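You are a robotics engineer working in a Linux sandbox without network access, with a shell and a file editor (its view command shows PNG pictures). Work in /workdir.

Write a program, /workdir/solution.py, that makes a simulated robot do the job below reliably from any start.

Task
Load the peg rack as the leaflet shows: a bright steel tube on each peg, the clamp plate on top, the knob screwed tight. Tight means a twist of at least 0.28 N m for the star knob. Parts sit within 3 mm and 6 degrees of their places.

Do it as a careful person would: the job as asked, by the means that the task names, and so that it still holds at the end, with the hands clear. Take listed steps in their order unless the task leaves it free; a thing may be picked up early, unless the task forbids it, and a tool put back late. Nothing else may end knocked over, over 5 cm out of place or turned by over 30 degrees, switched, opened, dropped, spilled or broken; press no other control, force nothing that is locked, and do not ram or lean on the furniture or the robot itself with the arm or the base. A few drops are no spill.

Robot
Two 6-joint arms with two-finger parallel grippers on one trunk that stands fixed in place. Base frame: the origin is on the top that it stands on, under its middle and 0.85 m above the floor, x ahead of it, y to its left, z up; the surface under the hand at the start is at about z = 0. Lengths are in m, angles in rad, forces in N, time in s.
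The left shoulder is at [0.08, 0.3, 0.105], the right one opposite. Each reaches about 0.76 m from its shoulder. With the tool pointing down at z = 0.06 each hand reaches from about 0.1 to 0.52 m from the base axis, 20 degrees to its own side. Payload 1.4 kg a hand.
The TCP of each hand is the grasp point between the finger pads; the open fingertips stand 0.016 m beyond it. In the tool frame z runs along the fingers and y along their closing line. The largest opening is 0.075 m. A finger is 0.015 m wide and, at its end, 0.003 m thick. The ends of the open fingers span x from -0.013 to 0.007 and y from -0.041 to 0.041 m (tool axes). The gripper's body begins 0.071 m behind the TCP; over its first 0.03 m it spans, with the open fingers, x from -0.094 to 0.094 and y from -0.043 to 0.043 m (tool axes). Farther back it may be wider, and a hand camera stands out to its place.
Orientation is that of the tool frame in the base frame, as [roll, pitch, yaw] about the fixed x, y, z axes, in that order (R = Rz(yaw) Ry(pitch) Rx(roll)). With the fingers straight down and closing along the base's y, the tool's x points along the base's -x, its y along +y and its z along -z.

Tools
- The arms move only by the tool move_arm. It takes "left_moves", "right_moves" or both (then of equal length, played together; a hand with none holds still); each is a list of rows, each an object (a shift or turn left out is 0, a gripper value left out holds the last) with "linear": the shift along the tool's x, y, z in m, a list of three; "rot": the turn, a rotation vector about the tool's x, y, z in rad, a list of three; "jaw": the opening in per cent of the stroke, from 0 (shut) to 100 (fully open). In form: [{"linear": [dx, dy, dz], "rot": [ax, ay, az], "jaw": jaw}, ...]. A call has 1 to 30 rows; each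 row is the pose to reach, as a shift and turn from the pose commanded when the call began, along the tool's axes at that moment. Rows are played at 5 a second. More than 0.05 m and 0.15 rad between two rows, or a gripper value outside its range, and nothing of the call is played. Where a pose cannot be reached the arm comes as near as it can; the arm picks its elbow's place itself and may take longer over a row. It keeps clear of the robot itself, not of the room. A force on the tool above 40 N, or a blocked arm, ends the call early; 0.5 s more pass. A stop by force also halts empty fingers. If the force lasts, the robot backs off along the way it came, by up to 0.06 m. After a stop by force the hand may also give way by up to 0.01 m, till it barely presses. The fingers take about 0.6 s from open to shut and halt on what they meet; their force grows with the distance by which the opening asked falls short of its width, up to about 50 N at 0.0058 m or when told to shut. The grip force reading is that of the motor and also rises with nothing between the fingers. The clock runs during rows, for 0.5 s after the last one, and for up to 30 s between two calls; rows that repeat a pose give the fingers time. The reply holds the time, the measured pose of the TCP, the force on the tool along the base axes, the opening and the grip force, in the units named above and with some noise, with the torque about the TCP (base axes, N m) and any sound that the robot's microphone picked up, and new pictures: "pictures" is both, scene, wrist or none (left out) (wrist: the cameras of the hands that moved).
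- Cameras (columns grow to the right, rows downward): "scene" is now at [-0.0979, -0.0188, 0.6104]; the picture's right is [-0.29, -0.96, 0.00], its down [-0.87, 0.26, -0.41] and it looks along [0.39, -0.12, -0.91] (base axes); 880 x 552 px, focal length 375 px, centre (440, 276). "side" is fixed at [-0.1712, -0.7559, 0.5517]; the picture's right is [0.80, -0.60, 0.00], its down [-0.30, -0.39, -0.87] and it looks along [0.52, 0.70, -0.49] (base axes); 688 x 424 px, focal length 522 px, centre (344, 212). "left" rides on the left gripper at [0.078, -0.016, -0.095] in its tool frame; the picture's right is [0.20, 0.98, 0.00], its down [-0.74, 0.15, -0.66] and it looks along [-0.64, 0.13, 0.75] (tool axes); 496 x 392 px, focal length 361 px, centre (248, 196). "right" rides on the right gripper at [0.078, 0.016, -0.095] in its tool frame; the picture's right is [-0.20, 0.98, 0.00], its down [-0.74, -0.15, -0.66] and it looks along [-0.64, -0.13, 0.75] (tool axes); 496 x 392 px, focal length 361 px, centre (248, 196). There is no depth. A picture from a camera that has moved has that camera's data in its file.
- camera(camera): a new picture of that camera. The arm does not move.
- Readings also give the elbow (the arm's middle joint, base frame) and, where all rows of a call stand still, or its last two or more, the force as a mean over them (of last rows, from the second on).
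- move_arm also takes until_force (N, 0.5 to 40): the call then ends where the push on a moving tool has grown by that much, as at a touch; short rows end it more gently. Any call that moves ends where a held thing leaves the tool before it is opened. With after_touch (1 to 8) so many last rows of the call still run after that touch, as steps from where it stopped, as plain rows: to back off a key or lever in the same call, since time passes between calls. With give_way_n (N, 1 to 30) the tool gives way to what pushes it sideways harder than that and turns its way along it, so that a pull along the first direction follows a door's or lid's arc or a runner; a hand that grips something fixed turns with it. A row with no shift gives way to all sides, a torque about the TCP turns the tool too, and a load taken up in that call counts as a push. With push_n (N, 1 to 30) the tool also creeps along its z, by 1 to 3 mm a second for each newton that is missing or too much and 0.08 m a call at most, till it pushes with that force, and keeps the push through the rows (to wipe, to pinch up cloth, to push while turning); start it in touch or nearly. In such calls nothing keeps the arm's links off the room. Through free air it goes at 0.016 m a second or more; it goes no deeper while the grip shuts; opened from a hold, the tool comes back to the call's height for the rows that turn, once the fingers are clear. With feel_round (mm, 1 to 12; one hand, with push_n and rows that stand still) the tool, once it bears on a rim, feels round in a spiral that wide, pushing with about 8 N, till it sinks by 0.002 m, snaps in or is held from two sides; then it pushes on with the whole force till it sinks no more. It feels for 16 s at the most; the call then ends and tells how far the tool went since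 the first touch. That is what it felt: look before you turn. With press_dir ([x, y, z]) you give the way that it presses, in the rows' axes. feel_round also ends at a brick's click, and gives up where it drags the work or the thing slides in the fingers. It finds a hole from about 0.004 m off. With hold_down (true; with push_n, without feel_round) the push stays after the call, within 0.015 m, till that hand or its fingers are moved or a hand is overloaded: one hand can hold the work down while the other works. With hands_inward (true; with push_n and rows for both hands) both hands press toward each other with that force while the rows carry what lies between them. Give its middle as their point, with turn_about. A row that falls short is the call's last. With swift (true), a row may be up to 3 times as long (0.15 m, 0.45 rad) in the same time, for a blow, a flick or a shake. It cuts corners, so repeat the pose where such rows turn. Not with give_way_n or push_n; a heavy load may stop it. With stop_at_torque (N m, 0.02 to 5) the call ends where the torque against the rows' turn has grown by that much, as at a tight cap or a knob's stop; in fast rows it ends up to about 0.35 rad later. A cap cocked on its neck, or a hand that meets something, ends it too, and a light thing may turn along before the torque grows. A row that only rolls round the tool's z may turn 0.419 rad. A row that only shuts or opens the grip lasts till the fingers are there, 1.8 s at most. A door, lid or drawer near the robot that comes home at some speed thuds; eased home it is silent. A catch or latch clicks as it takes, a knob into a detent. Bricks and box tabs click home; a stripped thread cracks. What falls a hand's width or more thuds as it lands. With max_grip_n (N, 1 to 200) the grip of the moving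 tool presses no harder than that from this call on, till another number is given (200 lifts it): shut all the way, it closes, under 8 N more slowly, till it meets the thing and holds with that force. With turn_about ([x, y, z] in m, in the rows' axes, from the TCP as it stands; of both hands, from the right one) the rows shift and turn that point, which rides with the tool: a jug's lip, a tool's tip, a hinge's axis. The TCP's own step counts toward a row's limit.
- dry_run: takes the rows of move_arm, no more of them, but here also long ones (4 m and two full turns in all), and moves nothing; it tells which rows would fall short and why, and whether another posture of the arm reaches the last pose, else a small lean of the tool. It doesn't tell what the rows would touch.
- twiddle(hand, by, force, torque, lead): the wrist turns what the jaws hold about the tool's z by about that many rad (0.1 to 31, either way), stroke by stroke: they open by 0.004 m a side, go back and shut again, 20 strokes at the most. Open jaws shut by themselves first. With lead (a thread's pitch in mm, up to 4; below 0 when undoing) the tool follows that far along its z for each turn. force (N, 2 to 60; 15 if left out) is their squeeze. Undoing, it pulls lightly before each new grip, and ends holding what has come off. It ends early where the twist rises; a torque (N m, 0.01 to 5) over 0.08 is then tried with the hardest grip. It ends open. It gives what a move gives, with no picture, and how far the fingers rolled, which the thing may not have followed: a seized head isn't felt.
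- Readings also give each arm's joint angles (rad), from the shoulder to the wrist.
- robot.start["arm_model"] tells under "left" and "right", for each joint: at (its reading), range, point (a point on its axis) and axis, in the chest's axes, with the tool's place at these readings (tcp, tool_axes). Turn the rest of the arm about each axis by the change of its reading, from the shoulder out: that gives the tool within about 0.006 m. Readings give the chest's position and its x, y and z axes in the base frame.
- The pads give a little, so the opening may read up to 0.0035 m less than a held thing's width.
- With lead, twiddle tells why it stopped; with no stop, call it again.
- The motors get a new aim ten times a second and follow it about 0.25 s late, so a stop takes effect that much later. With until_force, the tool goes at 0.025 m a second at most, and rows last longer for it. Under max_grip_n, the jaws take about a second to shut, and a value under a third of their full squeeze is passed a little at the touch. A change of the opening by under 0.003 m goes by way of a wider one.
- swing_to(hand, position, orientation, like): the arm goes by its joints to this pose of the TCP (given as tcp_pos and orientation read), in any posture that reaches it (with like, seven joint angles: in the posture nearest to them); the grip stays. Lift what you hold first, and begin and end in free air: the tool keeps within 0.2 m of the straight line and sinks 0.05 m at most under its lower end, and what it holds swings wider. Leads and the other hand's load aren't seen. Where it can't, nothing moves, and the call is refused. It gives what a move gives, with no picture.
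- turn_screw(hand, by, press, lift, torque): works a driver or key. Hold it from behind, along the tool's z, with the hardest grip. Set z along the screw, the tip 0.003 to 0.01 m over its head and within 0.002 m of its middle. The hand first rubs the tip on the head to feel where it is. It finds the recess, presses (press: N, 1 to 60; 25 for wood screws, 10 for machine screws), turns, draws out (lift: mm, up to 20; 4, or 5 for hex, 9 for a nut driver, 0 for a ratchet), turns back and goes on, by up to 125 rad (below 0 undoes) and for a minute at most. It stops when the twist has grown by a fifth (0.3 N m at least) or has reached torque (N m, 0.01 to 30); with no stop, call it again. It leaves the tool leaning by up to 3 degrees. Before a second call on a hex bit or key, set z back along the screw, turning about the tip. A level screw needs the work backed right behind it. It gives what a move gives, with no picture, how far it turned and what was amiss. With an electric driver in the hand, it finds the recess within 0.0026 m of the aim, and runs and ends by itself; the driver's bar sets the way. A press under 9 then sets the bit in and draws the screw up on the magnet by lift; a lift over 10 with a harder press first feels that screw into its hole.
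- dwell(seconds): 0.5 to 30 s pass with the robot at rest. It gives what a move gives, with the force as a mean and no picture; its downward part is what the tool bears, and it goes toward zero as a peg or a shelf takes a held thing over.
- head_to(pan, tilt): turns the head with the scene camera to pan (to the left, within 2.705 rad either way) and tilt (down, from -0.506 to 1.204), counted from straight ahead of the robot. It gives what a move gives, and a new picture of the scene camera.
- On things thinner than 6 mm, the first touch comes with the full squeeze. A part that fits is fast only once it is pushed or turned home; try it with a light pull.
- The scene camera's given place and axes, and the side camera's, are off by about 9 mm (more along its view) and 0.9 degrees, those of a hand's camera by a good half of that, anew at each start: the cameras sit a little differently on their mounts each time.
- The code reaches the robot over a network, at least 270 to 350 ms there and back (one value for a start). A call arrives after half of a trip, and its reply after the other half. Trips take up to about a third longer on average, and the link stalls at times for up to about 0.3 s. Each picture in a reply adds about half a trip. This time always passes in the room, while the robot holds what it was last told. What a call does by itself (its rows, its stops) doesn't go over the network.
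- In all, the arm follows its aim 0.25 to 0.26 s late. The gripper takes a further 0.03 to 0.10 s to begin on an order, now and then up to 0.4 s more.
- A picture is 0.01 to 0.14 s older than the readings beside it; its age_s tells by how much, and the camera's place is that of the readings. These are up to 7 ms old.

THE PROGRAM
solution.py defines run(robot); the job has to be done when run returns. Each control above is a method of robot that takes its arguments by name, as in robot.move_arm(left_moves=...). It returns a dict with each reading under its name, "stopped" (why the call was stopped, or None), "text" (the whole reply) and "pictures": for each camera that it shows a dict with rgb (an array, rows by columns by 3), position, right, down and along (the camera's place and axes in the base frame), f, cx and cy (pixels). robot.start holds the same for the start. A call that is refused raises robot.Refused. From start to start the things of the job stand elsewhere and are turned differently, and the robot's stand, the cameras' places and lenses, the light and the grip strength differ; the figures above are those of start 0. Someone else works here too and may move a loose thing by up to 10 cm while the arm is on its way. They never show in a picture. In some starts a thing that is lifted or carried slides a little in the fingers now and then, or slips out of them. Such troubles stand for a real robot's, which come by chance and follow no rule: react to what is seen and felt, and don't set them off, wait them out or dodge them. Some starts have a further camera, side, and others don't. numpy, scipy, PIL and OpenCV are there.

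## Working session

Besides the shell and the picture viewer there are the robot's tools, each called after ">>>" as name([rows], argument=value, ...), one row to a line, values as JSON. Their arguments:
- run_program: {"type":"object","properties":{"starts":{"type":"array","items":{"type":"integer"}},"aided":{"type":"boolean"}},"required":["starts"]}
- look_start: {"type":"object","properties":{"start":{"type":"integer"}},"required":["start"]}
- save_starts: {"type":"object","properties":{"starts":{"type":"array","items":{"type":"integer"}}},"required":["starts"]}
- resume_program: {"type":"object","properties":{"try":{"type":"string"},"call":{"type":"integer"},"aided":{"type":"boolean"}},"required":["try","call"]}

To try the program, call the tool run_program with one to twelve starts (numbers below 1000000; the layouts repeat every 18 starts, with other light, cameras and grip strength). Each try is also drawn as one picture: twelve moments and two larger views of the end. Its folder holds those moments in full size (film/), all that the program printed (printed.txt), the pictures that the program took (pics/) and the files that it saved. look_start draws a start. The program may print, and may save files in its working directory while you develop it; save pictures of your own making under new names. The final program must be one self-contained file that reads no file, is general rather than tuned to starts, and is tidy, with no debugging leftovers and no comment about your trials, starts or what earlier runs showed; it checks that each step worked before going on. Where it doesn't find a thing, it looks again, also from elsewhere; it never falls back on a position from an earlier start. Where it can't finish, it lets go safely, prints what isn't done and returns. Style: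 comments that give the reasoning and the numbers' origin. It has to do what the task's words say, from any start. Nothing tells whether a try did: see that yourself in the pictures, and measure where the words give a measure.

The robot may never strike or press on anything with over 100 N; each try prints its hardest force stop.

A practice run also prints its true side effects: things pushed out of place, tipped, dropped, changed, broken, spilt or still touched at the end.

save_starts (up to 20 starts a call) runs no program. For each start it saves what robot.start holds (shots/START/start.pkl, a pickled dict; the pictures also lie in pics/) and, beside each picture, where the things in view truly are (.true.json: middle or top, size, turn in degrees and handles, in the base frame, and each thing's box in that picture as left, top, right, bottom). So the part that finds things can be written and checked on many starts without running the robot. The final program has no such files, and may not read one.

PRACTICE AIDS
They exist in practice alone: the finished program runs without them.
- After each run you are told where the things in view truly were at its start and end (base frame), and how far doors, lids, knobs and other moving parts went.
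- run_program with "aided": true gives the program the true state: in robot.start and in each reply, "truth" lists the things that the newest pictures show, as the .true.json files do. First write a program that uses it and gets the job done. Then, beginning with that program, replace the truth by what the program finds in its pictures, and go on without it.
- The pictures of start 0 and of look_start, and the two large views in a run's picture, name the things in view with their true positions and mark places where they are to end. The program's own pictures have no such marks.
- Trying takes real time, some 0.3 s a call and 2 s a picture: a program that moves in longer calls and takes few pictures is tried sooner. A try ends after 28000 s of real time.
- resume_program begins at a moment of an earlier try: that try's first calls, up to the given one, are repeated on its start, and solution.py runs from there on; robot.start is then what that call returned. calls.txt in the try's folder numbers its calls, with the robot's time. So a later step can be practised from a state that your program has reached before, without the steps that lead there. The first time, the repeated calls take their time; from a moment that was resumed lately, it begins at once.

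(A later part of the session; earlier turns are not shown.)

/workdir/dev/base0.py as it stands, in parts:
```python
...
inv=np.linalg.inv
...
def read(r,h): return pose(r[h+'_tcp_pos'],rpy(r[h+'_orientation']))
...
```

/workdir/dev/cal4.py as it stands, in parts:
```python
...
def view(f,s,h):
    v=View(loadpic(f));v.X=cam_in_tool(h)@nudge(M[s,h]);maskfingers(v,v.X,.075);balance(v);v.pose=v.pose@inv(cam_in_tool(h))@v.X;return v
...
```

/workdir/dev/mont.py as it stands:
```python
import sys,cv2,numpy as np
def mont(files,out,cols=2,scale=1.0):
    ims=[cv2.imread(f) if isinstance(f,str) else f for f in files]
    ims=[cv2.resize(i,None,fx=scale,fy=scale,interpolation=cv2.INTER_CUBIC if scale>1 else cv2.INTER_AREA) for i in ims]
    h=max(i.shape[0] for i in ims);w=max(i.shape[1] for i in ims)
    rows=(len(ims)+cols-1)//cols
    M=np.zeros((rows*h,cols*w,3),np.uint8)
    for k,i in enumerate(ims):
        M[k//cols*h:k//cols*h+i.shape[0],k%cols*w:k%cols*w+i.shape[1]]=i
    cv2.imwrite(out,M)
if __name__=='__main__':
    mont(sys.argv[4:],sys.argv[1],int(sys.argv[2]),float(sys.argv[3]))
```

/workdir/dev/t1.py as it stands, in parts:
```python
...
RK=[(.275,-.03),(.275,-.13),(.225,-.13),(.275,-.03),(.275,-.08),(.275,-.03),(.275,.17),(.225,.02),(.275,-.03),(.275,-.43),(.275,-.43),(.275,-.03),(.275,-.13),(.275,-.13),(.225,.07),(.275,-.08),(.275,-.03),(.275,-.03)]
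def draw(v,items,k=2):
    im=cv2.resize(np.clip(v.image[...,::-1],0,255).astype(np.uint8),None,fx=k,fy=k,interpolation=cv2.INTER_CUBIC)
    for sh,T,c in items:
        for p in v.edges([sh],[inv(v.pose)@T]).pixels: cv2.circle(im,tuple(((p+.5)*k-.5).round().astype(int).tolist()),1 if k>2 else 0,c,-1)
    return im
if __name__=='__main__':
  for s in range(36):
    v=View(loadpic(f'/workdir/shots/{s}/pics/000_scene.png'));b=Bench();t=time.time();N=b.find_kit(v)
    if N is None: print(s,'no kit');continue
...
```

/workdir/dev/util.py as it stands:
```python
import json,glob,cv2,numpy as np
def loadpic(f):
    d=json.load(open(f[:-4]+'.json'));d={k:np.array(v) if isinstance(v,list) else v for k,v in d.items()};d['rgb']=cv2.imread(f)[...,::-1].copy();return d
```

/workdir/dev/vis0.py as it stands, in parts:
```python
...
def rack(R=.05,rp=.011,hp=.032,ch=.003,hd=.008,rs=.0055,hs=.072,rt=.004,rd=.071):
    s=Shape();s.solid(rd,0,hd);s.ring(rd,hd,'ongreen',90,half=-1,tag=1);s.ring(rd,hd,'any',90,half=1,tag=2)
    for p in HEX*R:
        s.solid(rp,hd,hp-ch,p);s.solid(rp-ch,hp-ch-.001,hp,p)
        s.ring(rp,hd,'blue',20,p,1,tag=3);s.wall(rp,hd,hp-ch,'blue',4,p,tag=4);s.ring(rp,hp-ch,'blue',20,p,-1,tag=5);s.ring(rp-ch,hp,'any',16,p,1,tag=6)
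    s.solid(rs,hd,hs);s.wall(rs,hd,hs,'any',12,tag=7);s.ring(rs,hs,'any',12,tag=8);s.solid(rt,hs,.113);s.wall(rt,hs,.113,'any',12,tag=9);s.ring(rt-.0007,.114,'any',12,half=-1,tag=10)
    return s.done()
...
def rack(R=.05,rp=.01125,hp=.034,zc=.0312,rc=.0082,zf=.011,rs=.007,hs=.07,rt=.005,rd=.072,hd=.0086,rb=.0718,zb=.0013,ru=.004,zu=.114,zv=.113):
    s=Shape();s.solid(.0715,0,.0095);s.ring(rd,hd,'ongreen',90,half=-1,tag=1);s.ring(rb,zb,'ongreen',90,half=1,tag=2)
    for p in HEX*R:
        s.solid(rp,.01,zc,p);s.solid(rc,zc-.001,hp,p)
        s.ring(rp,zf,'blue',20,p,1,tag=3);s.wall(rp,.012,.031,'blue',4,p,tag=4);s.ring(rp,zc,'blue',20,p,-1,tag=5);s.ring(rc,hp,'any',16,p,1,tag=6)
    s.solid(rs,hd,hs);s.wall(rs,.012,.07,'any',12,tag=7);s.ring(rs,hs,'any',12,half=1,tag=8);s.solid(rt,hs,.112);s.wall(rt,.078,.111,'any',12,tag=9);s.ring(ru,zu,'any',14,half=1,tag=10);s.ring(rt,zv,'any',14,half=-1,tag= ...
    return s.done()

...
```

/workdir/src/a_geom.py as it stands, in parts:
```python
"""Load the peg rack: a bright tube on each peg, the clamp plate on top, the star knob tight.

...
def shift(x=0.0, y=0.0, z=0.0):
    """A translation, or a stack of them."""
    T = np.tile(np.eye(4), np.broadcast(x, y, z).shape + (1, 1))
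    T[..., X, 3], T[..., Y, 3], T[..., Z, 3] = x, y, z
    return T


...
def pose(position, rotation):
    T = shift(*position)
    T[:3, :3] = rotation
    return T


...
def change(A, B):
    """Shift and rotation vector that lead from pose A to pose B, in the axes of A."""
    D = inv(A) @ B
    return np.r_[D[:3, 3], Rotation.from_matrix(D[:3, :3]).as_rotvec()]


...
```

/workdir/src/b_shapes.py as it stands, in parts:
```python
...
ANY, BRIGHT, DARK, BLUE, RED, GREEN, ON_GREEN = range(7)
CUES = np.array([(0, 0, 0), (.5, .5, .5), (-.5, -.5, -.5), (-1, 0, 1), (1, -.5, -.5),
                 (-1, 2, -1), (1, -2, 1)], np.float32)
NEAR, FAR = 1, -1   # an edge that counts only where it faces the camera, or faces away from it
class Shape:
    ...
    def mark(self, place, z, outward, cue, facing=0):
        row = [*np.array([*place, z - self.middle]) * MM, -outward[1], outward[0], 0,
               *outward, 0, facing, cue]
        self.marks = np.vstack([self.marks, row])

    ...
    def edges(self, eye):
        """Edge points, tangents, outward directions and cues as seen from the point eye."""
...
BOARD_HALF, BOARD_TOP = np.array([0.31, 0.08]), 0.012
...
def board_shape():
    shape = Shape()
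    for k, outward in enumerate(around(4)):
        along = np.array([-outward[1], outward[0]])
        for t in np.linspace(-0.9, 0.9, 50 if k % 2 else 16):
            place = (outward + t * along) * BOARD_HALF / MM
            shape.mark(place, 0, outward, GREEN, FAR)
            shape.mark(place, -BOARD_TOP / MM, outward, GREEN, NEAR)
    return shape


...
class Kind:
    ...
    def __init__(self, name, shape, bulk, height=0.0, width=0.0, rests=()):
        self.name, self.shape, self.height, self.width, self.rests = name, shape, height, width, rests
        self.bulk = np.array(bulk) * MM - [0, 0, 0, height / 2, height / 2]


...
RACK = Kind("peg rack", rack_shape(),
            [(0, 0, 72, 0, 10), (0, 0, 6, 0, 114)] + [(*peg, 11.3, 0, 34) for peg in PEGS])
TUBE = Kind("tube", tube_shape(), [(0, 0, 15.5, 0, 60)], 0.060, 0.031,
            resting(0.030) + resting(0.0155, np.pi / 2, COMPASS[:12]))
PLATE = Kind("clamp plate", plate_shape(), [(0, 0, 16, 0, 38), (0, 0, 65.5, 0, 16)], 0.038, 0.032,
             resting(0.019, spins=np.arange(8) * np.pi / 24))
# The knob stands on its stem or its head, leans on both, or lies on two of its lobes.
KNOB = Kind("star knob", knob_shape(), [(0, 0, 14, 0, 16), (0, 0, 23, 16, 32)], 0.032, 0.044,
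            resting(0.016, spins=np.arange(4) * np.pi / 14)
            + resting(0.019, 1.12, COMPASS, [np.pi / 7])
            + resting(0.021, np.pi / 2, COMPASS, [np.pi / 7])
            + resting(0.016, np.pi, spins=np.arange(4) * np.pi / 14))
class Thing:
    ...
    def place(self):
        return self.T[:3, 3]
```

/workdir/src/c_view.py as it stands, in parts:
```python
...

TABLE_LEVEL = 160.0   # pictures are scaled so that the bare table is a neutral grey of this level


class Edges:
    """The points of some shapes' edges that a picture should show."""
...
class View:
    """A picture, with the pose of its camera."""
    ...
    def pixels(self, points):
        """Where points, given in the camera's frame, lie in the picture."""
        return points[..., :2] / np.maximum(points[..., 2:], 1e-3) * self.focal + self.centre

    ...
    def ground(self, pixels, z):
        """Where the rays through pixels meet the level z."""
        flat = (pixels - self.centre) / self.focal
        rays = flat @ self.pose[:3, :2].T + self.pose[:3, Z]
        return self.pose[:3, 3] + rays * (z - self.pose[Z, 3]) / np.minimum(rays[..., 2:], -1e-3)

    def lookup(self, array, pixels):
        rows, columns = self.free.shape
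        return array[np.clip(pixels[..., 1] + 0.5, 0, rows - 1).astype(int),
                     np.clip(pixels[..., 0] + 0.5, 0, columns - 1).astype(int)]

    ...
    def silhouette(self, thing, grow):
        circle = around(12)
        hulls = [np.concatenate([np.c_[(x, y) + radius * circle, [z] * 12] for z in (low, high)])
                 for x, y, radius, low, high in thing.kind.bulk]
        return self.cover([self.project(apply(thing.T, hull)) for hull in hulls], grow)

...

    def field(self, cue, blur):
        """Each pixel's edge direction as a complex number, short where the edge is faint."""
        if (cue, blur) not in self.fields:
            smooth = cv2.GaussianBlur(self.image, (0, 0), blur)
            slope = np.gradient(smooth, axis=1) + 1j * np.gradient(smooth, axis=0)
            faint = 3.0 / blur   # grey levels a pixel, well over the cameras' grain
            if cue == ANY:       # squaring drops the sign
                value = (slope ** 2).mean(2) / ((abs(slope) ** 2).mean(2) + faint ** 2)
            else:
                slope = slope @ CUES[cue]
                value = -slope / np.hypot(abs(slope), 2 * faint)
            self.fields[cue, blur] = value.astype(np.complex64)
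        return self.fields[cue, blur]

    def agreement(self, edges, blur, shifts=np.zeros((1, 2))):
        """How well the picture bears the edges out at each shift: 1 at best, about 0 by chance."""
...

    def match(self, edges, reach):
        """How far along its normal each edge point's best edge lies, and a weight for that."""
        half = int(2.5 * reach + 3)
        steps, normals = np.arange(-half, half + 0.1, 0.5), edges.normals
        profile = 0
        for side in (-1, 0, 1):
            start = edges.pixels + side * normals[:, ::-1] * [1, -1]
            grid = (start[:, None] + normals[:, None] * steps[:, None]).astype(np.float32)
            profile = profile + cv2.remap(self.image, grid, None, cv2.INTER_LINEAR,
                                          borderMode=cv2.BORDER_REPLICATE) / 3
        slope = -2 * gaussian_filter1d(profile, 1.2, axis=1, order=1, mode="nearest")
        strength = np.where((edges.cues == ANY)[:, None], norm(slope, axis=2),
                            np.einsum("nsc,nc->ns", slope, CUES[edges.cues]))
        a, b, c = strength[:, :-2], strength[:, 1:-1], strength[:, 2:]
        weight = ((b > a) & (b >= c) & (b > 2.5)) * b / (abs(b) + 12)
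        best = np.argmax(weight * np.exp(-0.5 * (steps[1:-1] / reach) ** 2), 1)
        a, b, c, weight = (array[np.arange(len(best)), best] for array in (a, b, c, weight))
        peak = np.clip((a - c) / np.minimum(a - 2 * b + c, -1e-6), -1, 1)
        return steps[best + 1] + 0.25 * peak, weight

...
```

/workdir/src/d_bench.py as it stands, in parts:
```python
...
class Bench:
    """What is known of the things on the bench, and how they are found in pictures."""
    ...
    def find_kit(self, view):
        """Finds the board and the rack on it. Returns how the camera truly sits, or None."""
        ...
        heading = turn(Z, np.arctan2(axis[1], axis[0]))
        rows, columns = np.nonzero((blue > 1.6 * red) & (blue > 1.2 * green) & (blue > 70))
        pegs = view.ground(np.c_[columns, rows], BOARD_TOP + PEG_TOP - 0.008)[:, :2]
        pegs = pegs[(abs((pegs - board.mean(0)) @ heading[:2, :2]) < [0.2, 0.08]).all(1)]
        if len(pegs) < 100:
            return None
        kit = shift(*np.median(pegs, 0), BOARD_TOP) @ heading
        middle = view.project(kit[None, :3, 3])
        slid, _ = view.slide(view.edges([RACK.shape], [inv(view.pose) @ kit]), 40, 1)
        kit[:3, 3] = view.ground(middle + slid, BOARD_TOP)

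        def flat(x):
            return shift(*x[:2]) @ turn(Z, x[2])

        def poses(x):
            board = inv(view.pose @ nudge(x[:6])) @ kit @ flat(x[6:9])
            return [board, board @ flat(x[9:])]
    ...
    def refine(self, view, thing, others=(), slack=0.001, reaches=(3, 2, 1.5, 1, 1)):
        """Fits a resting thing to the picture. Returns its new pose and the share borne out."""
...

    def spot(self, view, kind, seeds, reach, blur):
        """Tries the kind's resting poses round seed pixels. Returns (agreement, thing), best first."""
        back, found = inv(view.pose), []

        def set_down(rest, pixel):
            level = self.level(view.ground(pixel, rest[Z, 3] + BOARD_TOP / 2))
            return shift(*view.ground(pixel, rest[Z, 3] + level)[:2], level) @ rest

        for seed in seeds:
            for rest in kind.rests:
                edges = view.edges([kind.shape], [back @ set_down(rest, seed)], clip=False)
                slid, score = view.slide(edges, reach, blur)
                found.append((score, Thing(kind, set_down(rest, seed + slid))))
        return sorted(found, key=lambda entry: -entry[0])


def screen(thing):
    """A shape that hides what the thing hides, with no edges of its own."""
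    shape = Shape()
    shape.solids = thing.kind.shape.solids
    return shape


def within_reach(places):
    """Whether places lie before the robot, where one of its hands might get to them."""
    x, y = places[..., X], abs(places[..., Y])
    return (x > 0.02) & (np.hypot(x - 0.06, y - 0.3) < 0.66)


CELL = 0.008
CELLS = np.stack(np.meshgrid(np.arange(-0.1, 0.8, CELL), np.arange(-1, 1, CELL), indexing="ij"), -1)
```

View /workdir/v/a.png

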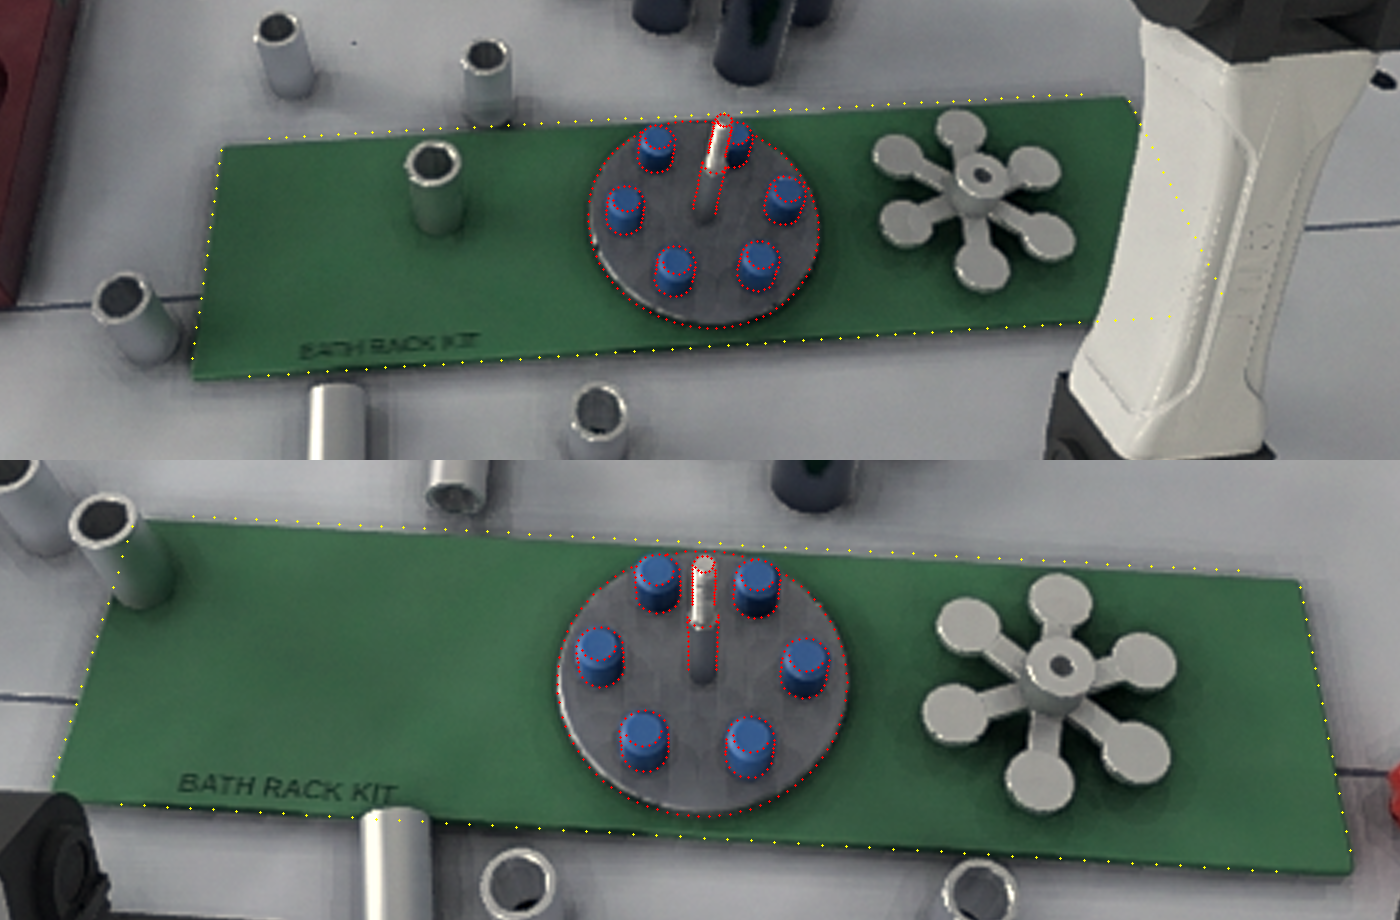

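```bash
cd /workdir/src && python3 - <<'E'
s=open('b_shapes.py').read()
s=s.replace('''            place = (outward + t * along) * BOARD_HALF / MM
            shape.mark(place, 0, outward, GREEN, FAR)
            shape.mark(place, -BOARD_TOP / MM, outward, GREEN, NEAR)
''','''            shape.mark((outward + t * along) * BOARD_HALF / MM, 0, outward, GREEN)
''')
open('b_shapes.py','w').write(s)
E
cat > ../dev/t2.py <<'E'
from t1 import *
def truth(s):
    return [x for x in json.load(open(f'/workdir/shots/{s}/pics/000_scene.true.json'))['things'] if x['name'] in('bright tube','clamp plate','star knob')]
def tiles(b,v,reach,mask):
    h,w=v.free.shape;P=np.stack(np.meshgrid(np.arange(reach,w,2*reach),np.arange(reach,h,2*reach)),-1).reshape(-1,2).astype(float)
    G=v.ground(P,.02);ok=within_reach(G)&(abs(G[:,0]-b.rack.place[0])<.27)&(abs(G[:,1]-b.rack.place[1])<.55)
    busy=cv2.blur((mask&v.free).astype(np.float32),(2*reach+9,)*2)
    return P[ok&(v.lookup(busy,P)>.03)]
if __name__=='__main__':
  for s in map(int,sys.argv[1:]):
    v=View(loadpic(f'/workdir/shots/{s}/pics/000_scene.png'));b=Bench();t=time.time();N=b.find_kit(v)
    if N is None: continue
    v.pose=v.pose@N;off=np.r_[b.rack.place[:2]-RK[s%18],0];TT=truth(s)
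    v.free&=~v.silhouette(b.rack,1)
    out=f'{s} {(change(b.board,b.rack.T)*1000).round(1)[[0,1,5]]}';items=[]
    for kind,name,n,reach in((KNOB,'star knob',2,10),(PLATE,'clamp plate',2,16),(TUBE,'bright tube',9,12)):
        t=time.time()
        if kind is KNOB:
            r,g,bl=np.moveaxis(v.image,2,0);m=((r>2*g)&(r>2*bl)&(r>85)).astype(np.uint8);k,l,st,c=cv2.connectedComponentsWithStats(m)
            seeds=[c[i] for i in range(1,k) if 60<st[i,4]<1500 and within_reach(v.ground(c[i],.02))]
        else: seeds=tiles(b,v,reach,abs(v.field(ANY,1))>.5)
        C=b.spot(v,kind,seeds,reach,1);t1=time.time()-t;R=[]
        for sc,th in C[:60]:
            if sum(norm(th.place-o[1])<.02 for o in R)>=(3 if kind is not PLATE else 1):continue
            p0=th.place.copy();th.T,share=b.refine(v,th,reaches=(2,1.5,1));R.append((v.agreement(v.edges([kind.shape],[inv(v.pose)@th.T],False),1)[0],p0,th,sc,share))
            if len(R)>=n*3:break
        R.sort(key=lambda r:-r[0]);K=[]
        for r in R:
            if all(norm(r[2].place-k[2].place)>.025 for k in K):K.append(r)
        out+=f'\n  {name} {len(seeds)} {t1:.1f}/{time.time()-t:.1f}s n={sum(x["name"]==name for x in TT)}:'
        for a,_,th,sc,share in K[:n]:
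            d=min([norm(th.place-off-x['centre']) for x in TT if x['name']==name]+[1])
            out+=f' {"L" if abs(th.T[2,2])<.9 else ""}{a:.2f}/{sc:.2f}'+(f'[{d*1000:.0f}]' if d<.015 else '[X]')
            items.append((kind.shape,th.T,(0,255,255) if d<.015 else (0,0,255)))
        if kind is not TUBE and K and K[0][0]>.4: v.free&=~v.silhouette(K[0][2],1)
    print(out);v.free[:]=1;cv2.imwrite(f'/workdir/v/s{s}.png',draw(v,items))
E
cd ../dev && export OMP_NUM_THREADS=1 OPENBLAS_NUM_THREADS=1 && (python3 t2.py 0 1 2 3 4 5 > /tmp/o1 & python3 t2.py 6 7 8 11 13 14 > /tmp/o2; wait; cat /tmp/o1 /tmp/o2)
```

```text
0 [ 0.  -2.1 -0.7]
  star knob 0 0.0/0.0s n=1:
  clamp plate 123 12.4/12.6s n=1: 0.85/0.82[2] 0.23/0.22[X]
  bright tube 212 10.2/10.6s n=6: 0.74/0.76[1] L0.69/0.53[3] 0.68/0.69[4] 0.63/0.63[14] L0.62/0.55[X] 0.57/0.64[2] 0.57/0.56[4] L0.55/0.52[X] L0.55/0.48[X]
1 [ 0.6 -1.9  1.8]
  star knob 0 0.0/0.0s n=1:
  clamp plate 126 13.4/13.5s n=1: 0.85/0.73[1] 0.21/0.21[X]
  bright tube 208 10.3/10.7s n=6: 0.63/0.59[0] L0.60/0.59[3] 0.58/0.62[1] 0.53/0.54[1] L0.53/0.50[X] 0.52/0.50[1] L0.51/0.50[X] L0.50/0.49[X] L0.46/0.46[X]
2 [-0.2 -2.1  1.4]
  star knob 3 0.5/0.6s n=1: L0.66/0.66[3] L0.40/0.42[X]
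  clamp plate 153 15.5/15.6s n=1: 0.81/0.65[3] 0.23/0.24[X]
  bright tube 264 14.2/14.5s n=6: 0.89/0.87[2] 0.75/0.79[3] 0.72/0.70[2] 0.70/0.70[5] L0.68/0.67[4] L0.56/0.47[X] L0.54/0.53[X] 0.53/0.56[4] L0.52/0.47[X]
3 [-0.4 -1.7  1. ]
  star knob 2 0.4/0.5s n=1: L0.60/0.60[X] 0.35/0.35[4]
  clamp plate 155 15.7/15.9s n=1: 0.81/0.68[2] 0.25/0.24[X]
  bright tube 249 14.5/15.1s n=6: 0.70/0.67[1] L0.63/0.68[3] 0.60/0.60[1] 0.60/0.61[1] 0.59/0.61[2] L0.54/0.47[X] L0.54/0.49[3] L0.51/0.46[X] L0.51/0.49[X]
4 [ 0.7 -1.9  0.6]
  star knob 1 0.5/0.6s n=1: 0.38/0.37[X] L0.37/0.40[X]
  clamp plate 136 19.0/19.1s n=1: 0.64/0.49[4] 0.23/0.20[X]
  bright tube 230 13.0/13.4s n=6: L0.71/0.56[2] 0.60/0.61[1] L0.60/0.61[X] L0.56/0.51[X] 0.53/0.61[0] 0.52/0.53[1] 0.50/0.54[1] L0.48/0.49[X] L0.47/0.46[X]
5 [-0.2 -1.7  1.3]
  star knob 1 0.3/0.3s n=1: 0.91/0.91[2]
  clamp plate 111 11.3/11.4s n=1: 0.87/0.71[3] 0.25/0.24[X]
  bright tube 195 10.5/11.0s n=6: 0.73/0.73[1] 0.66/0.68[1] 0.66/0.65[1] L0.61/0.56[X] 0.60/0.63[1] L0.56/0.56[X] L0.55/0.61[X] 0.55/0.57[1] 0.53/0.56[X]
6 [-0.6 -2.6 -0.2]
  star knob 2 0.5/0.6s n=1: 0.81/0.84[2] L0.36/0.42[X]
  clamp plate 133 12.9/13.0s n=1: 0.85/0.59[1] 0.28/0.26[X]
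  bright tube 216 10.7/11.1s n=6: 0.68/0.69[1] L0.66/0.65[X] L0.59/0.55[X] 0.56/0.48[0] L0.54/0.57[X] L0.54/0.50[X] L0.53/0.49[X] L0.51/0.52[X] L0.48/0.48[X]
7 [-0.4 -1.6  0.2]
  star knob 5 1.0/1.1s n=1: L0.57/0.60[4] 0.40/0.39[X]
  clamp plate 164 16.9/17.0s n=1: 0.86/0.80[3] 0.26/0.24[X]
  bright tube 263 13.0/13.4s n=6: 0.80/0.74[2] 0.73/0.74[2] L0.72/0.67[4] L0.64/0.53[4] 0.64/0.63[4] L0.57/0.60[X] 0.57/0.55[3] L0.56/0.58[X] L0.53/0.54[X]
8 [-0.1 -1.6  0.7]
  star knob 1 0.3/0.3s n=1: 0.81/0.87[3]
  clamp plate 123 12.4/12.5s n=1: 0.75/0.59[5] 0.22/0.20[X]
  bright tube 193 10.0/10.3s n=6: 0.84/0.80[3] 0.69/0.73[2] 0.67/0.62[1] 0.62/0.57[2] L0.52/0.51[X] 0.52/0.53[3] L0.51/0.50[X] L0.51/0.43[X] L0.49/0.50[X]
11 [ 0.8 -1.6  0.3]
  star knob 2 0.4/0.5s n=1: 0.72/0.88[6] L0.63/0.65[X]
  clamp plate 140 14.0/14.2s n=1: 0.80/0.74[1] 0.26/0.23[X]
  bright tube 234 13.8/14.2s n=6: L0.73/0.62[1] 0.71/0.70[1] 0.67/0.67[1] 0.61/0.66[0] 0.61/0.59[1] L0.56/0.58[X] L0.55/0.54[X] 0.52/0.50[X] L0.52/0.52[X]
13 [ 0.6 -1.8 -1. ]
  star knob 2 0.5/0.6s n=1: 0.74/0.86[5] 0.39/0.43[X]
  clamp plate 114 16.2/16.3s n=1: 0.73/0.65[1] 0.24/0.23[X]
  bright tube 188 11.6/12.0s n=6: 0.68/0.63[0] 0.66/0.70[2] L0.65/0.62[3] 0.62/0.68[1] L0.55/0.50[X] L0.54/0.50[X] 0.53/0.56[1] 0.52/0.58[X] 0.52/0.55[1]
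14 [-0.1 -1.5  1.3]
  star knob 2 0.4/0.6s n=1: 0.78/0.79[5] L0.46/0.52[X]
  clamp plate 129 13.7/13.8s n=1: 0.75/0.54[6] 0.24/0.25[X]
  bright tube 207 11.8/12.2s n=6: 0.69/0.68[1] 0.60/0.60[1] 0.59/0.63[X] L0.59/0.60[X] 0.56/0.62[1] L0.54/0.51[X] L0.53/0.55[X] L0.53/0.45[X] L0.52/0.51[X]
```

```bash
cd /workdir/dev && rm -f ../v/a.png && python3 - <<'E'
from mont import *
mont([cv2.imread(f'../v/s{s}.png')[260:800,200:1500] for s in (4,14,1)],'../v/a.png',1)
E
```

```text
(no output)
```

View /workdir/v/a.png

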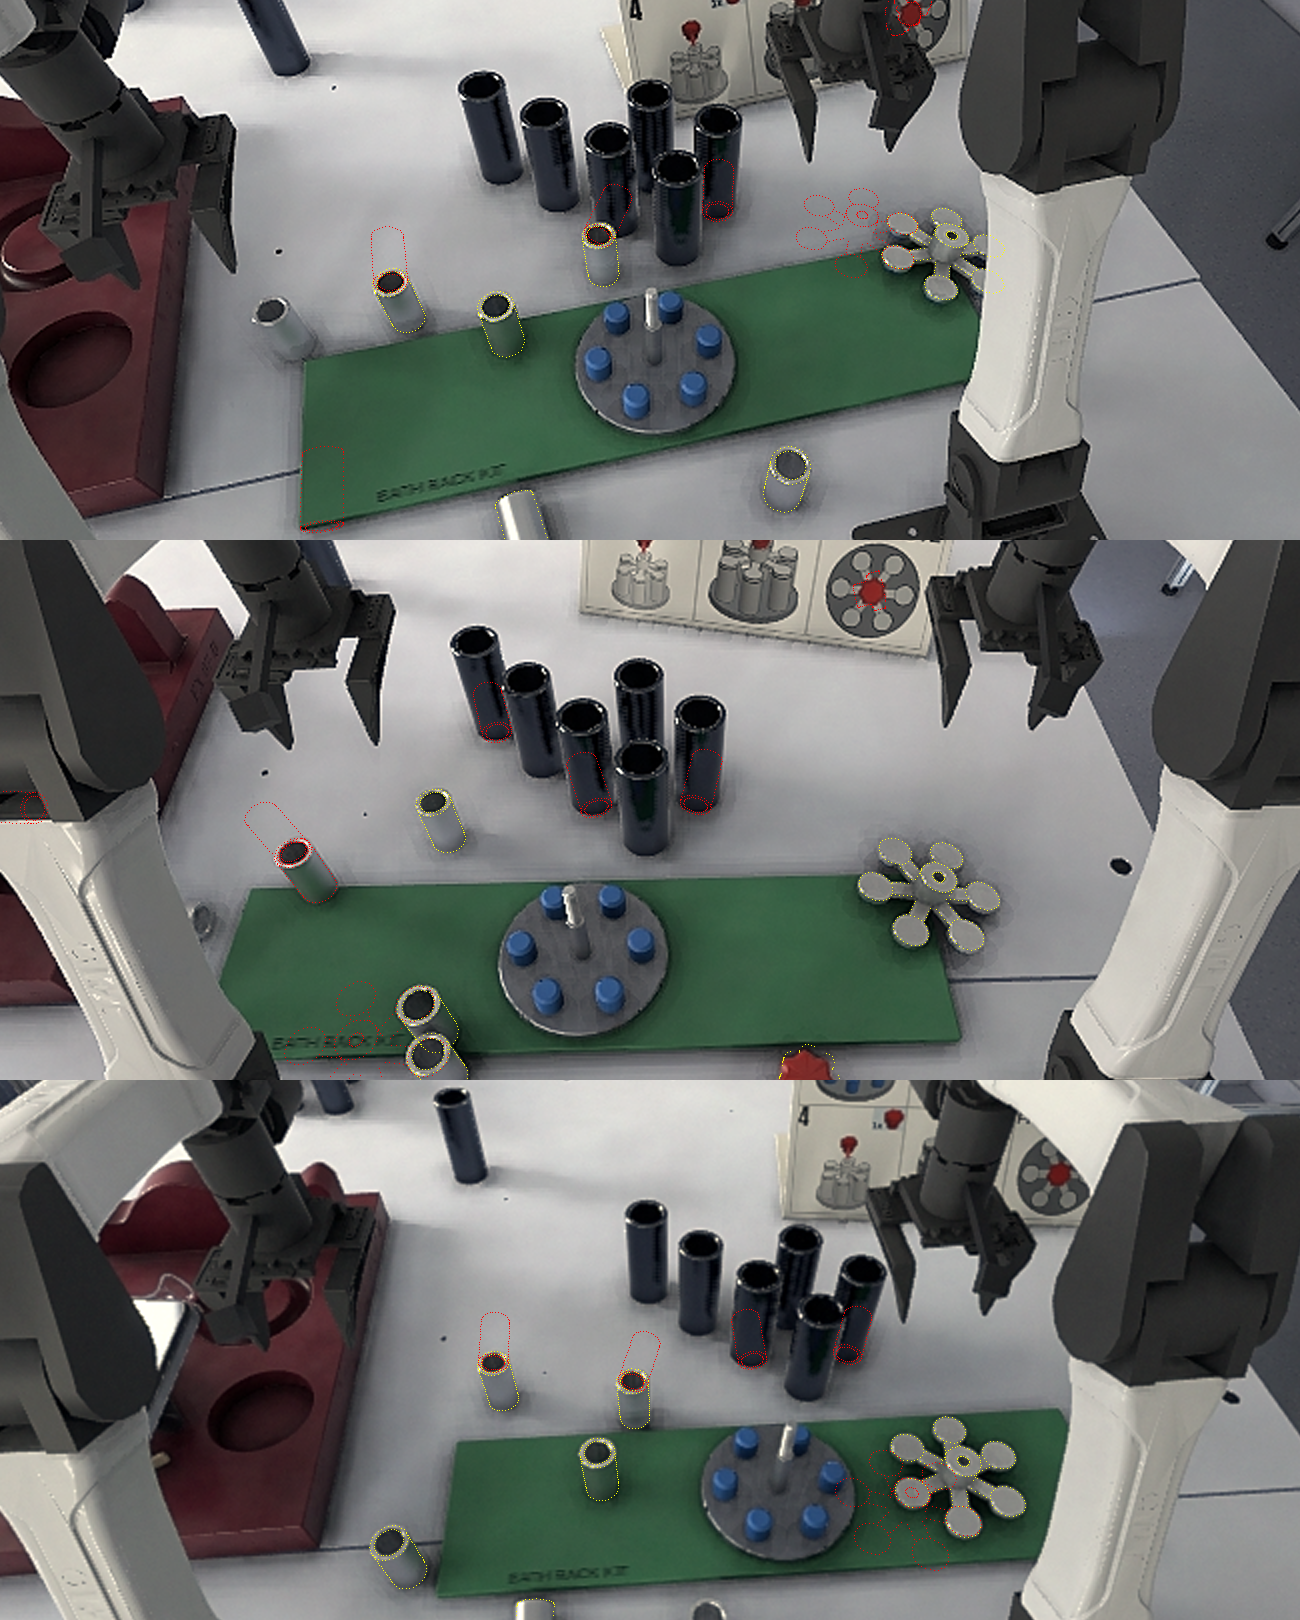

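```bash
cd /workdir/src && python3 - <<'E'
s=open('b_shapes.py').read()
s=s.replace('''            shape.mark((outward + t * along) * BOARD_HALF / MM, 0, outward, GREEN)
''','''            place = (outward + t * along) * BOARD_HALF / MM
            shape.mark(place, 0, outward, GREEN, FAR)
            shape.mark(place, -5, outward, GREEN, NEAR)   # the side face fades to black
''')
open('b_shapes.py','w').write(s)
s=open('c_view.py').read()
a=s.index('    def field(self');b=s.index('    def match(self')
s=s[:a]+'''    def hide(self, mask):
        self.free = self.free & ~mask
        for field in self.fields.values():
            field[MARGIN:-MARGIN, MARGIN:-MARGIN][mask] = 0

    def field(self, cue, blur):
        """Each pixel's edge direction as a complex number, short where the edge is faint."""
        if (cue, blur) not in self.fields:
            smooth = cv2.GaussianBlur(self.image, (0, 0), 0.8 * blur)
            slope = np.gradient(smooth, axis=1) + 1j * np.gradient(smooth, axis=0)
            faint = 3.0 / blur   # grey levels a pixel, well over the cameras' grain
            if cue == ANY:       # squaring drops the sign
                value = (slope ** 2).mean(2) / ((abs(slope) ** 2).mean(2) + faint ** 2)
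            else:
                slope = slope @ CUES[cue]
                value = -slope / np.hypot(abs(slope), 2 * faint)
            self.fields[cue, blur] = np.pad(value * self.free, MARGIN).astype(np.complex64)
        return self.fields[cue, blur]

    def slide(self, edges, reach, blur):
        """The shift within reach pixels at which the picture bears the edges out best, and how
        well it does: 1 at best, about 0 by chance."""
        steps = np.arange(-int(reach / blur), int(reach / blur) + 1) * blur
        shifts = np.stack(np.meshgrid(steps, steps), -1).reshape(-1, 2)
        size = np.array(self.free.shape[::-1])
        stride = np.array([1, size[0] + 2 * MARGIN])
        index = (np.clip(edges.pixels, -MARGIN / 2, size + MARGIN / 2) + MARGIN + 0.5).astype(int) @ stride
        scores = np.zeros(len(shifts))
        for cue in np.unique(edges.cues):
            mine = edges.cues == cue
            wanted = (edges.normals[mine] @ [1, -1j]) ** (2 if cue == ANY else 1)
            seen = self.field(cue, blur).take((shifts @ stride)[:, None] + index[mine])
            scores += (seen @ wanted.astype(np.complex64)).real
        return shifts[scores.argmax()], scores.max() / max(len(index), 1)

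'''+s[b:]
s=s.replace('''this level

''','''this level
MARGIN = 160          # pixels of blank round the edge fields, over twice the widest search

''',1)
open('c_view.py','w').write(s)
s=open('d_bench.py').read()
a=s.index('    def spot(self');b=s.index('def screen(')
s=s[:a]+'''    def spot(self, view, kind, seeds, reach, blur):
        """Tries the kind's resting poses round seed pixels. Returns the things that might be
        there, the likeliest first."""
        back, found = inv(view.pose), []

        def set_down(rest, pixel):
            level = self.level(view.ground(pixel, rest[Z, 3] + BOARD_TOP / 2))
            return shift(*view.ground(pixel, rest[Z, 3] + level)[:2], level) @ rest

        for seed in seeds:
            for rest in kind.rests:
                edges = view.edges([kind.shape], [back @ set_down(rest, seed)], clip=False)
                slid, score = view.slide(edges, reach, blur)
                if score > 0.25:
                    found.append((score, Thing(kind, set_down(rest, seed + slid))))
        return [thing for _, thing in sorted(found, key=lambda entry: -entry[0])]

    def pick_out(self, view, candidates, count, blur, slack):
        """Takes the best borne out of the candidates, one by one. What a thing covers is then
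        hidden, so that no edge is explained twice."""
        tried, kept = [], []
        for thing in candidates:
            twins = sum(norm(thing.place - place) < 0.02 for place, _ in tried)
            if twins < thing.kind.tries and len(tried) < (count + 3) * thing.kind.tries and looks_right(view, thing):
                place = thing.place.copy()
                thing.T, _ = self.refine(view, thing, slack=slack, reaches=blur * np.array([2, 1.5, 1]))
                tried.append((place, thing))
        left = [thing for _, thing in tried if looks_right(view, thing)]
        while left and len(kept) < count:
            scores = [view.slide(view.edges([thing.kind.shape], [inv(view.pose) @ thing.T], clip=False), 0, blur)[1]
                      for thing in left]
            thing = left.pop(int(np.argmax(scores)))
            thing.score = max(scores)
            if thing.score < LIKELY:
                break
            kept.append(thing)
            view.hide(view.silhouette(thing, 0))
            left = [other for other in left if norm(other.place - thing.place) > 0.025]
        return kept

    def search(self, view, kind, count, wanted):
        """Looks for up to count things of a kind, wherever wanted(places) holds."""
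        # Blur by the scale of the picture, so that a tube is about 20 blurred pixels wide.
        distance = norm(view.ground(view.centre, 0) - view.pose[:3, 3])
        blur = int(np.clip(round(view.focal * TUBE.width / distance / 20), 1, 3))
        reach = (20 if kind is PLATE else 10) * blur
        if kind is KNOB:
            _, _, sizes, seeds = cv2.connectedComponentsWithStats((is_red(view.image) & view.free).astype(np.uint8))
            seeds = seeds[1:][sizes[1:, cv2.CC_STAT_AREA] > 60 * blur ** 2]
        else:
            rows, columns = view.free.shape
            seeds = np.mgrid[reach:columns:2 * reach, reach:rows:2 * reach].reshape(2, -1).T.astype(float)
            edgy = abs(view.field(ANY, blur)[MARGIN:-MARGIN, MARGIN:-MARGIN]) > 0.5
            bright = view.image.min(2) > 0.7 * TABLE_LEVEL
            busy = cv2.blur((edgy & bright).astype(np.float32), (2 * reach + 9,) * 2)
            seeds = seeds[view.lookup(busy, seeds) > 0.03]
        seeds = seeds[wanted(view.ground(seeds, 0.025))]
        return self.pick_out(view, self.spot(view, kind, seeds, reach, blur), count, blur, 0.002)


LIKELY = 0.25


def is_red(image):
    """The knob's bright red; the fixture board beside the kit is a much darker one."""
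    return (image[..., 0] > 1.9 * image[..., 1:].max(-1)) & (image[..., 0] > 0.5 * TABLE_LEVEL)


def looks_right(view, thing):
    """Whether the picture shows the thing's colour where it would be: red, or bright steel."""
    inside = cv2.erode(view.silhouette(thing, 0).astype(np.uint8), np.ones((3, 3), np.uint8)) > 0
    colours = view.image[inside & view.free]
    if len(colours) < 30:
        return False
    if thing.kind is KNOB:
        return is_red(colours).mean() > 0.4
    return np.percentile(colours.min(1), 85) > 0.8 * TABLE_LEVEL


'''+s[b:]
s=s.replace('view.slide(view.edges([RACK.shape], [inv(view.pose) @ kit]), 40, 1)','view.slide(view.edges([RACK.shape], [inv(view.pose) @ kit]), 30, 1)')
open('d_bench.py','w').write(s)
s=open('b_shapes.py').read()
s=s.replace("        self.bulk = np.array(bulk)","        self.tries = 8 if name=='star knob' else 3\n        self.bulk = np.array(bulk)")
open('b_shapes.py','w').write(s)
E
cat > ../dev/t2.py <<'E'
from t1 import *
def truth(s):
    return [x for x in json.load(open(f'/workdir/shots/{s}/pics/000_scene.true.json'))['things'] if x['name'] in('bright tube','clamp plate','star knob')]
def test(f,s):
    v=View(loadpic(f));b=Bench();t=time.time();N=b.find_kit(v)
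    if N is None: print(s,'no kit');return
    v.pose=v.pose@N;off=np.r_[b.rack.place[:2]-RK[s%18],0];TT=truth(s)
    v.hide(v.silhouette(b.rack,1))
    out=f'{s}';items=[]
    wanted=lambda G:within_reach(G)&(abs(G[:,0]-b.rack.place[0])<.27)&(abs(G[:,1]-b.rack.place[1])<.55)
    for kind,name,n in((KNOB,'star knob',1),(PLATE,'clamp plate',1),(TUBE,'bright tube',8)):
        K=b.search(v,kind,n,wanted);out+=' |'
        for th in K:
            d=min([norm(th.place-off-x['centre']) for x in TT if x['name']==name]+[1])
            out+=f' {"L" if abs(th.T[2,2])<.9 else ""}{th.score:.2f}'+(f'[{d*1000:.0f}]' if d<.015 else '[X]')
            items.append((kind.shape,th.T,(0,255,255) if d<.015 else (0,0,255)))
    print(out,f'{time.time()-t:.0f}s');v.free[:]=1;cv2.imwrite(f'/workdir/v/s{s}.png',draw(v,items))
if __name__=='__main__':
  for s in map(int,sys.argv[1:]): test(f'/workdir/shots/{s}/pics/000_scene.png',s)
E
cd ../dev && export OMP_NUM_THREADS=1 OPENBLAS_NUM_THREADS=1 && (python3 t2.py 0 1 2 3 4 5 6 7 8 11 12 13 14 15 16 17 > /tmp/o1 & python3 t2.py 18 19 20 21 22 23 24 25 26 29 30 31 32 33 34 35 > /tmp/o2; wait; cat /tmp/o1 /tmp/o2)
```

```text
0 | | 0.85[2] | 0.77[2] L0.73[3] L0.60[X] L0.55[X] L0.54[X] L0.43[X] L0.41[X] L0.40[X] 15s
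1 | | 0.86[2] | L0.63[2] L0.52[X] L0.49[X] 0.46[X] L0.45[X] L0.43[X] L0.40[X] L0.39[X] 14s
2 | L0.66[5] | 0.81[3] | 0.90[2] 0.74[3] L0.69[3] L0.50[X] L0.49[X] L0.42[X] L0.36[X] 0.34[X] 16s
3 | | 0.81[3] | 0.73[1] L0.68[4] L0.55[2] L0.49[X] L0.49[X] L0.44[X] L0.38[X] L0.37[X] 16s
4 | | 0.64[4] | L0.69[2] 0.53[1] L0.48[X] L0.48[X] L0.45[X] L0.42[X] L0.39[X] L0.39[X] 12s
5 | 0.90[3] | 0.86[3] | 0.77[1] 0.73[1] 0.71[1] 0.60[1] 0.55[1] L0.50[X] 0.42[X] L0.41[X] 13s
6 | 0.81[3] | 0.84[2] | 0.71[2] 0.69[2] L0.54[X] L0.51[X] 0.47[X] 0.43[3] L0.42[X] 0.41[X] 14s
7 | L0.57[4] | 0.86[3] | 0.80[2] 0.77[2] L0.74[4] L0.68[4] 0.67[4] L0.43[X] L0.42[X] L0.39[X] 15s
8 | 0.84[2] | | 0.73[2] 0.58[2] L0.51[X] L0.48[X] L0.42[X] L0.39[X] L0.38[X] L0.38[X] 13s
11 | 0.75[6] | 0.81[1] | 0.75[1] L0.74[1] L0.53[X] L0.49[X] L0.40[X] 0.38[X] L0.37[X] L0.37[X] 16s
12 | | 0.64[2] | 0.81[1] 0.74[1] L0.52[X] L0.52[X] L0.48[X] 0.46[X] L0.44[X] L0.43[X] 14s
13 | L0.80[8] | 0.75[1] | 0.72[1] 0.68[1] L0.61[3] 0.50[X] L0.47[X] L0.46[X] L0.43[X] L0.40[X] 13s
14 | L0.77[6] | 0.76[5] | 0.64[1] L0.55[X] L0.49[X] L0.44[X] L0.42[X] L0.41[X] 0.40[X] 0.40[X] 14s
15 | L0.88[X] | 0.83[2] | L0.73[X] 0.57[2] 0.52[2] L0.49[X] L0.46[X] L0.40[X] L0.36[X] L0.35[X] 14s
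16 | 0.89[1] | 0.77[3] | 0.77[2] L0.75[4] 0.70[2] L0.53[X] L0.49[X] L0.38[X] L0.36[X] L0.34[X] 17s
17 | 0.87[5] | 0.85[2] | L0.83[3] 0.78[2] 0.78[4] L0.68[7] 0.62[4] L0.46[X] L0.43[X] L0.41[X] 16s
18 | | 0.84[3] | 0.81[2] L0.70[3] L0.55[X] L0.54[X] L0.50[X] L0.42[X] L0.37[X] L0.37[X] 16s
19 | L0.34[X] | 0.88[1] | 0.71[2] L0.66[3] 0.65[3] 0.58[2] 0.56[4] 0.56[X] L0.55[X] 0.50[3] 16s
20 | L0.61[5] | 0.80[1] | 0.92[1] 0.82[1] L0.79[3] 0.72[1] 0.65[1] 0.64[0] 0.50[X] L0.48[X] 18s
21 | | 0.81[4] | 0.69[3] 0.59[2] L0.57[5] L0.52[6] L0.49[X] L0.48[X] L0.45[X] L0.38[X] 12s
22 | | 0.62[9] | L0.69[4] 0.58[2] 0.55[7] 0.51[4] L0.49[X] L0.49[X] L0.43[X] L0.37[X] 15s
23 | 0.91[5] | 0.86[3] | 0.70[6] 0.66[9] 0.65[3] 0.60[3] L0.54[X] L0.48[X] L0.37[X] 0.37[X] 11s
24 | 0.78[5] | 0.86[2] | 0.70[3] 0.66[3] 0.61[4] L0.53[X] 0.52[X] L0.48[X] 0.44[X] L0.43[X] 15s
25 | L0.57[4] | 0.86[3] | 0.76[1] L0.74[3] L0.66[4] L0.58[X] L0.54[X] L0.48[X] L0.43[X] L0.43[X] 12s
26 | L0.81[4] | 0.78[2] | 0.76[1] 0.60[1] L0.51[X] L0.49[X] 0.41[X] L0.41[X] 0.38[X] L0.36[X] 15s
29 | L0.82[6] | 0.79[3] | L0.73[2] L0.55[X] L0.50[X] L0.38[X] L0.37[X] L0.36[X] L0.36[X] 0.34[X] 16s
30 | | 0.68[1] | 0.82[1] 0.75[1] L0.51[X] L0.48[X] L0.48[X] L0.44[X] 0.40[X] L0.38[X] 15s
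31 | L0.76[5] | 0.77[4] | 0.65[2] 0.61[3] L0.60[2] L0.54[X] L0.50[X] 0.49[X] L0.44[X] L0.43[X] 13s
32 | L0.76[7] | | L0.50[X] L0.48[X] L0.46[X] L0.46[X] L0.38[14] L0.38[X] 0.38[X] L0.37[X] 13s
33 | L0.88[X] | 0.85[4] | L0.73[X] 0.58[2] 0.57[1] L0.49[X] L0.45[X] L0.38[X] L0.32[X] 11s
34 | 0.87[1] | 0.77[3] | L0.77[3] 0.68[2] L0.53[X] L0.46[X] L0.38[X] L0.35[X] L0.34[X] L0.34[X] 15s
35 | 0.88[4] | 0.85[3] | L0.69[3] L0.62[2] L0.52[X] L0.46[X] L0.42[X] L0.40[X] L0.38[X] L0.38[X] 12s
```

```bash
cd /workdir/dev && sed -n 1,32p cal2.py | cut -c1-260; python3 -c "
import pickle,numpy as np
M=pickle.load(open('../v/mounts.pkl','rb'));A=np.array(list(M.values()));print(len(A),(A.mean(0)*1000).round(1),(A.std(0)*1000).round(1))
l=pickle.load(open('../runs/006_start4/log.pkl','rb'));r=l[6][2];print(r.keys());print(r['text'][:900])"
```

```text
from vis0 import *
from util import *
from mont import mont
from scipy.optimize import least_squares
v=View(loadpic('runs/004_start7/pics/047_right.png'));C=inv(cam_in_tool('right'))
def tri(obs,w=None):
    f=lambda p:np.concatenate([v.px(apply(C,np.array([[p[0],s*(g/2+(p[1] if w is None else w)),p[2]]])))[0]-uv for g,s,uv in obs])
    p=least_squares(f,[0,0,-.01]).x
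    if w is not None:p[1]=w
    return p
P=np.array([tri([(.075,-1,(146,154)),(.075,1,(351,118))],.002),tri([(.075,-1,(113,208)),(.075,1,(385,162)),(0,-1,(218,187)),(0,1,(264,182))]),tri([(0,-1,(143,316)),(0,1,(350,285)),(.03,1,(430,290))]),
 tri([(.075,-1,(151,154)),(.075,1,(346,119))],0),tri([(.075,-1,(160,175)),(.075,1,(347,135))],0),tri([(.075,-1,(172,335)),(.075,1,(385,300))],0)])
print(P*1000)
def fingers(P,gap):
    s=Shape()
    for k in(-1,1):
        Q=(P+[0,gap/2,0])*[1,k,1]
        s.line(Q[0],Q[1],[0,k,0],'dark',14,1);s.line(Q[1],Q[1]+(Q[2]-Q[1])*.85,[0,k,0],'dark',24,2)
        s.line(Q[3],Q[4],[0,-k,0],'dark',6,3);s.line(Q[4],Q[5],[0,-k,0],'dark',24,4);s.line(Q[0],Q[3],[0,0,1],'dark',2,5)
    return s.done()
G=[]
for s in range(18):
    for h in SIDE:
        g=[(View(loadpic(f'shots/{s}/pics/000_{h}.png')),.075)]
        L=sorted(glob.glob(f'runs/004_start{s}/pics/*{h}.png'))[1:5]
        g+=[(View(loadpic(f)),x) for f,x in zip(L,(.075,.0525,.03))]
        G.append([s,h,g,np.zeros(6)])
sp=np.array([.005]*3+[.006]*3)
for g in G:
    s,h,vs,x=g;best=None
    for d in [(a,b) for a in(-.005,0,.005) for b in(-.005,0,.005)]:
        x,q,e=vs[0][0].fit([fingers(P,.075)],lambda x:[inv(cam_in_tool(h)@nudge(x))],[*d,0,0,0,0],sp,(10,6,4,3,2,1.5))
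36 [-0.2 -1.1  1.5 -0.   0.2  1.2] [3.1 3.7 6.  4.1 2.6 4.8]
dict_keys(['stopped', 'text', 'time_s', 'left_tcp_pos', 'left_orientation', 'left_ft_force', 'left_ft_torque', 'left_finger_gap', 'left_gripper_force', 'left_joint angles', 'left_elbow', 'right_tcp_pos', 'right_orientation', 'right_ft_force', 'right_ft_torque', 'right_finger_gap', 'right_gripper_force', 'right_joint angles', 'right_elbow', "right joints allow a turn about the tool's z of", 'chest position', 'chest axes', 'head pan, tilt', 'truth', 'pictures'])
time_s: 24.1
left_tcp_pos: [0.0385, 0.3, 0.682]
left_orientation: [-0.005, 0.716, -0.003]
left_ft_force: [1.0, 0.9, 0.6]
left_ft_torque: [-0.02, 0.06, -0.02]
left_finger_gap: 0.0749
left_gripper_force: 0.1
left_joint angles: [0.0, -0.848, 0.0, 0.951, 0.613, 1.573, 0.002]
left_elbow: [-0.1153, 0.3008, 0.2793]
right_tcp_pos: [0.2234, -0.454, 0.1487]
right_orientation: [-3.011, -0.035, -1.721]
right_ft_force: [1.4, 1.0, 1.7]
right_ft_torque: [0.0, -0.07, -0.04]
right_finger_gap: 0.075
right_gripper_force: 0.0
right_joint angles: [-0.599, -0.384, 0.0, 2.054, 1.339, 1.545, -2.019]
right_elbow: [-0.0074, -0.2559, 0.3531]
right joints allow a turn about the tool's z of: [4.363, 0.0]
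chest position: [-0.0001, -0.0001, 0.105]
chest axes: [[1.0, 0.0, 0.0], [0.0, 1.0, 0.0], [0.0, 0.0, 1.0]]
head pan, tilt: [-0.197, 1.051]
```

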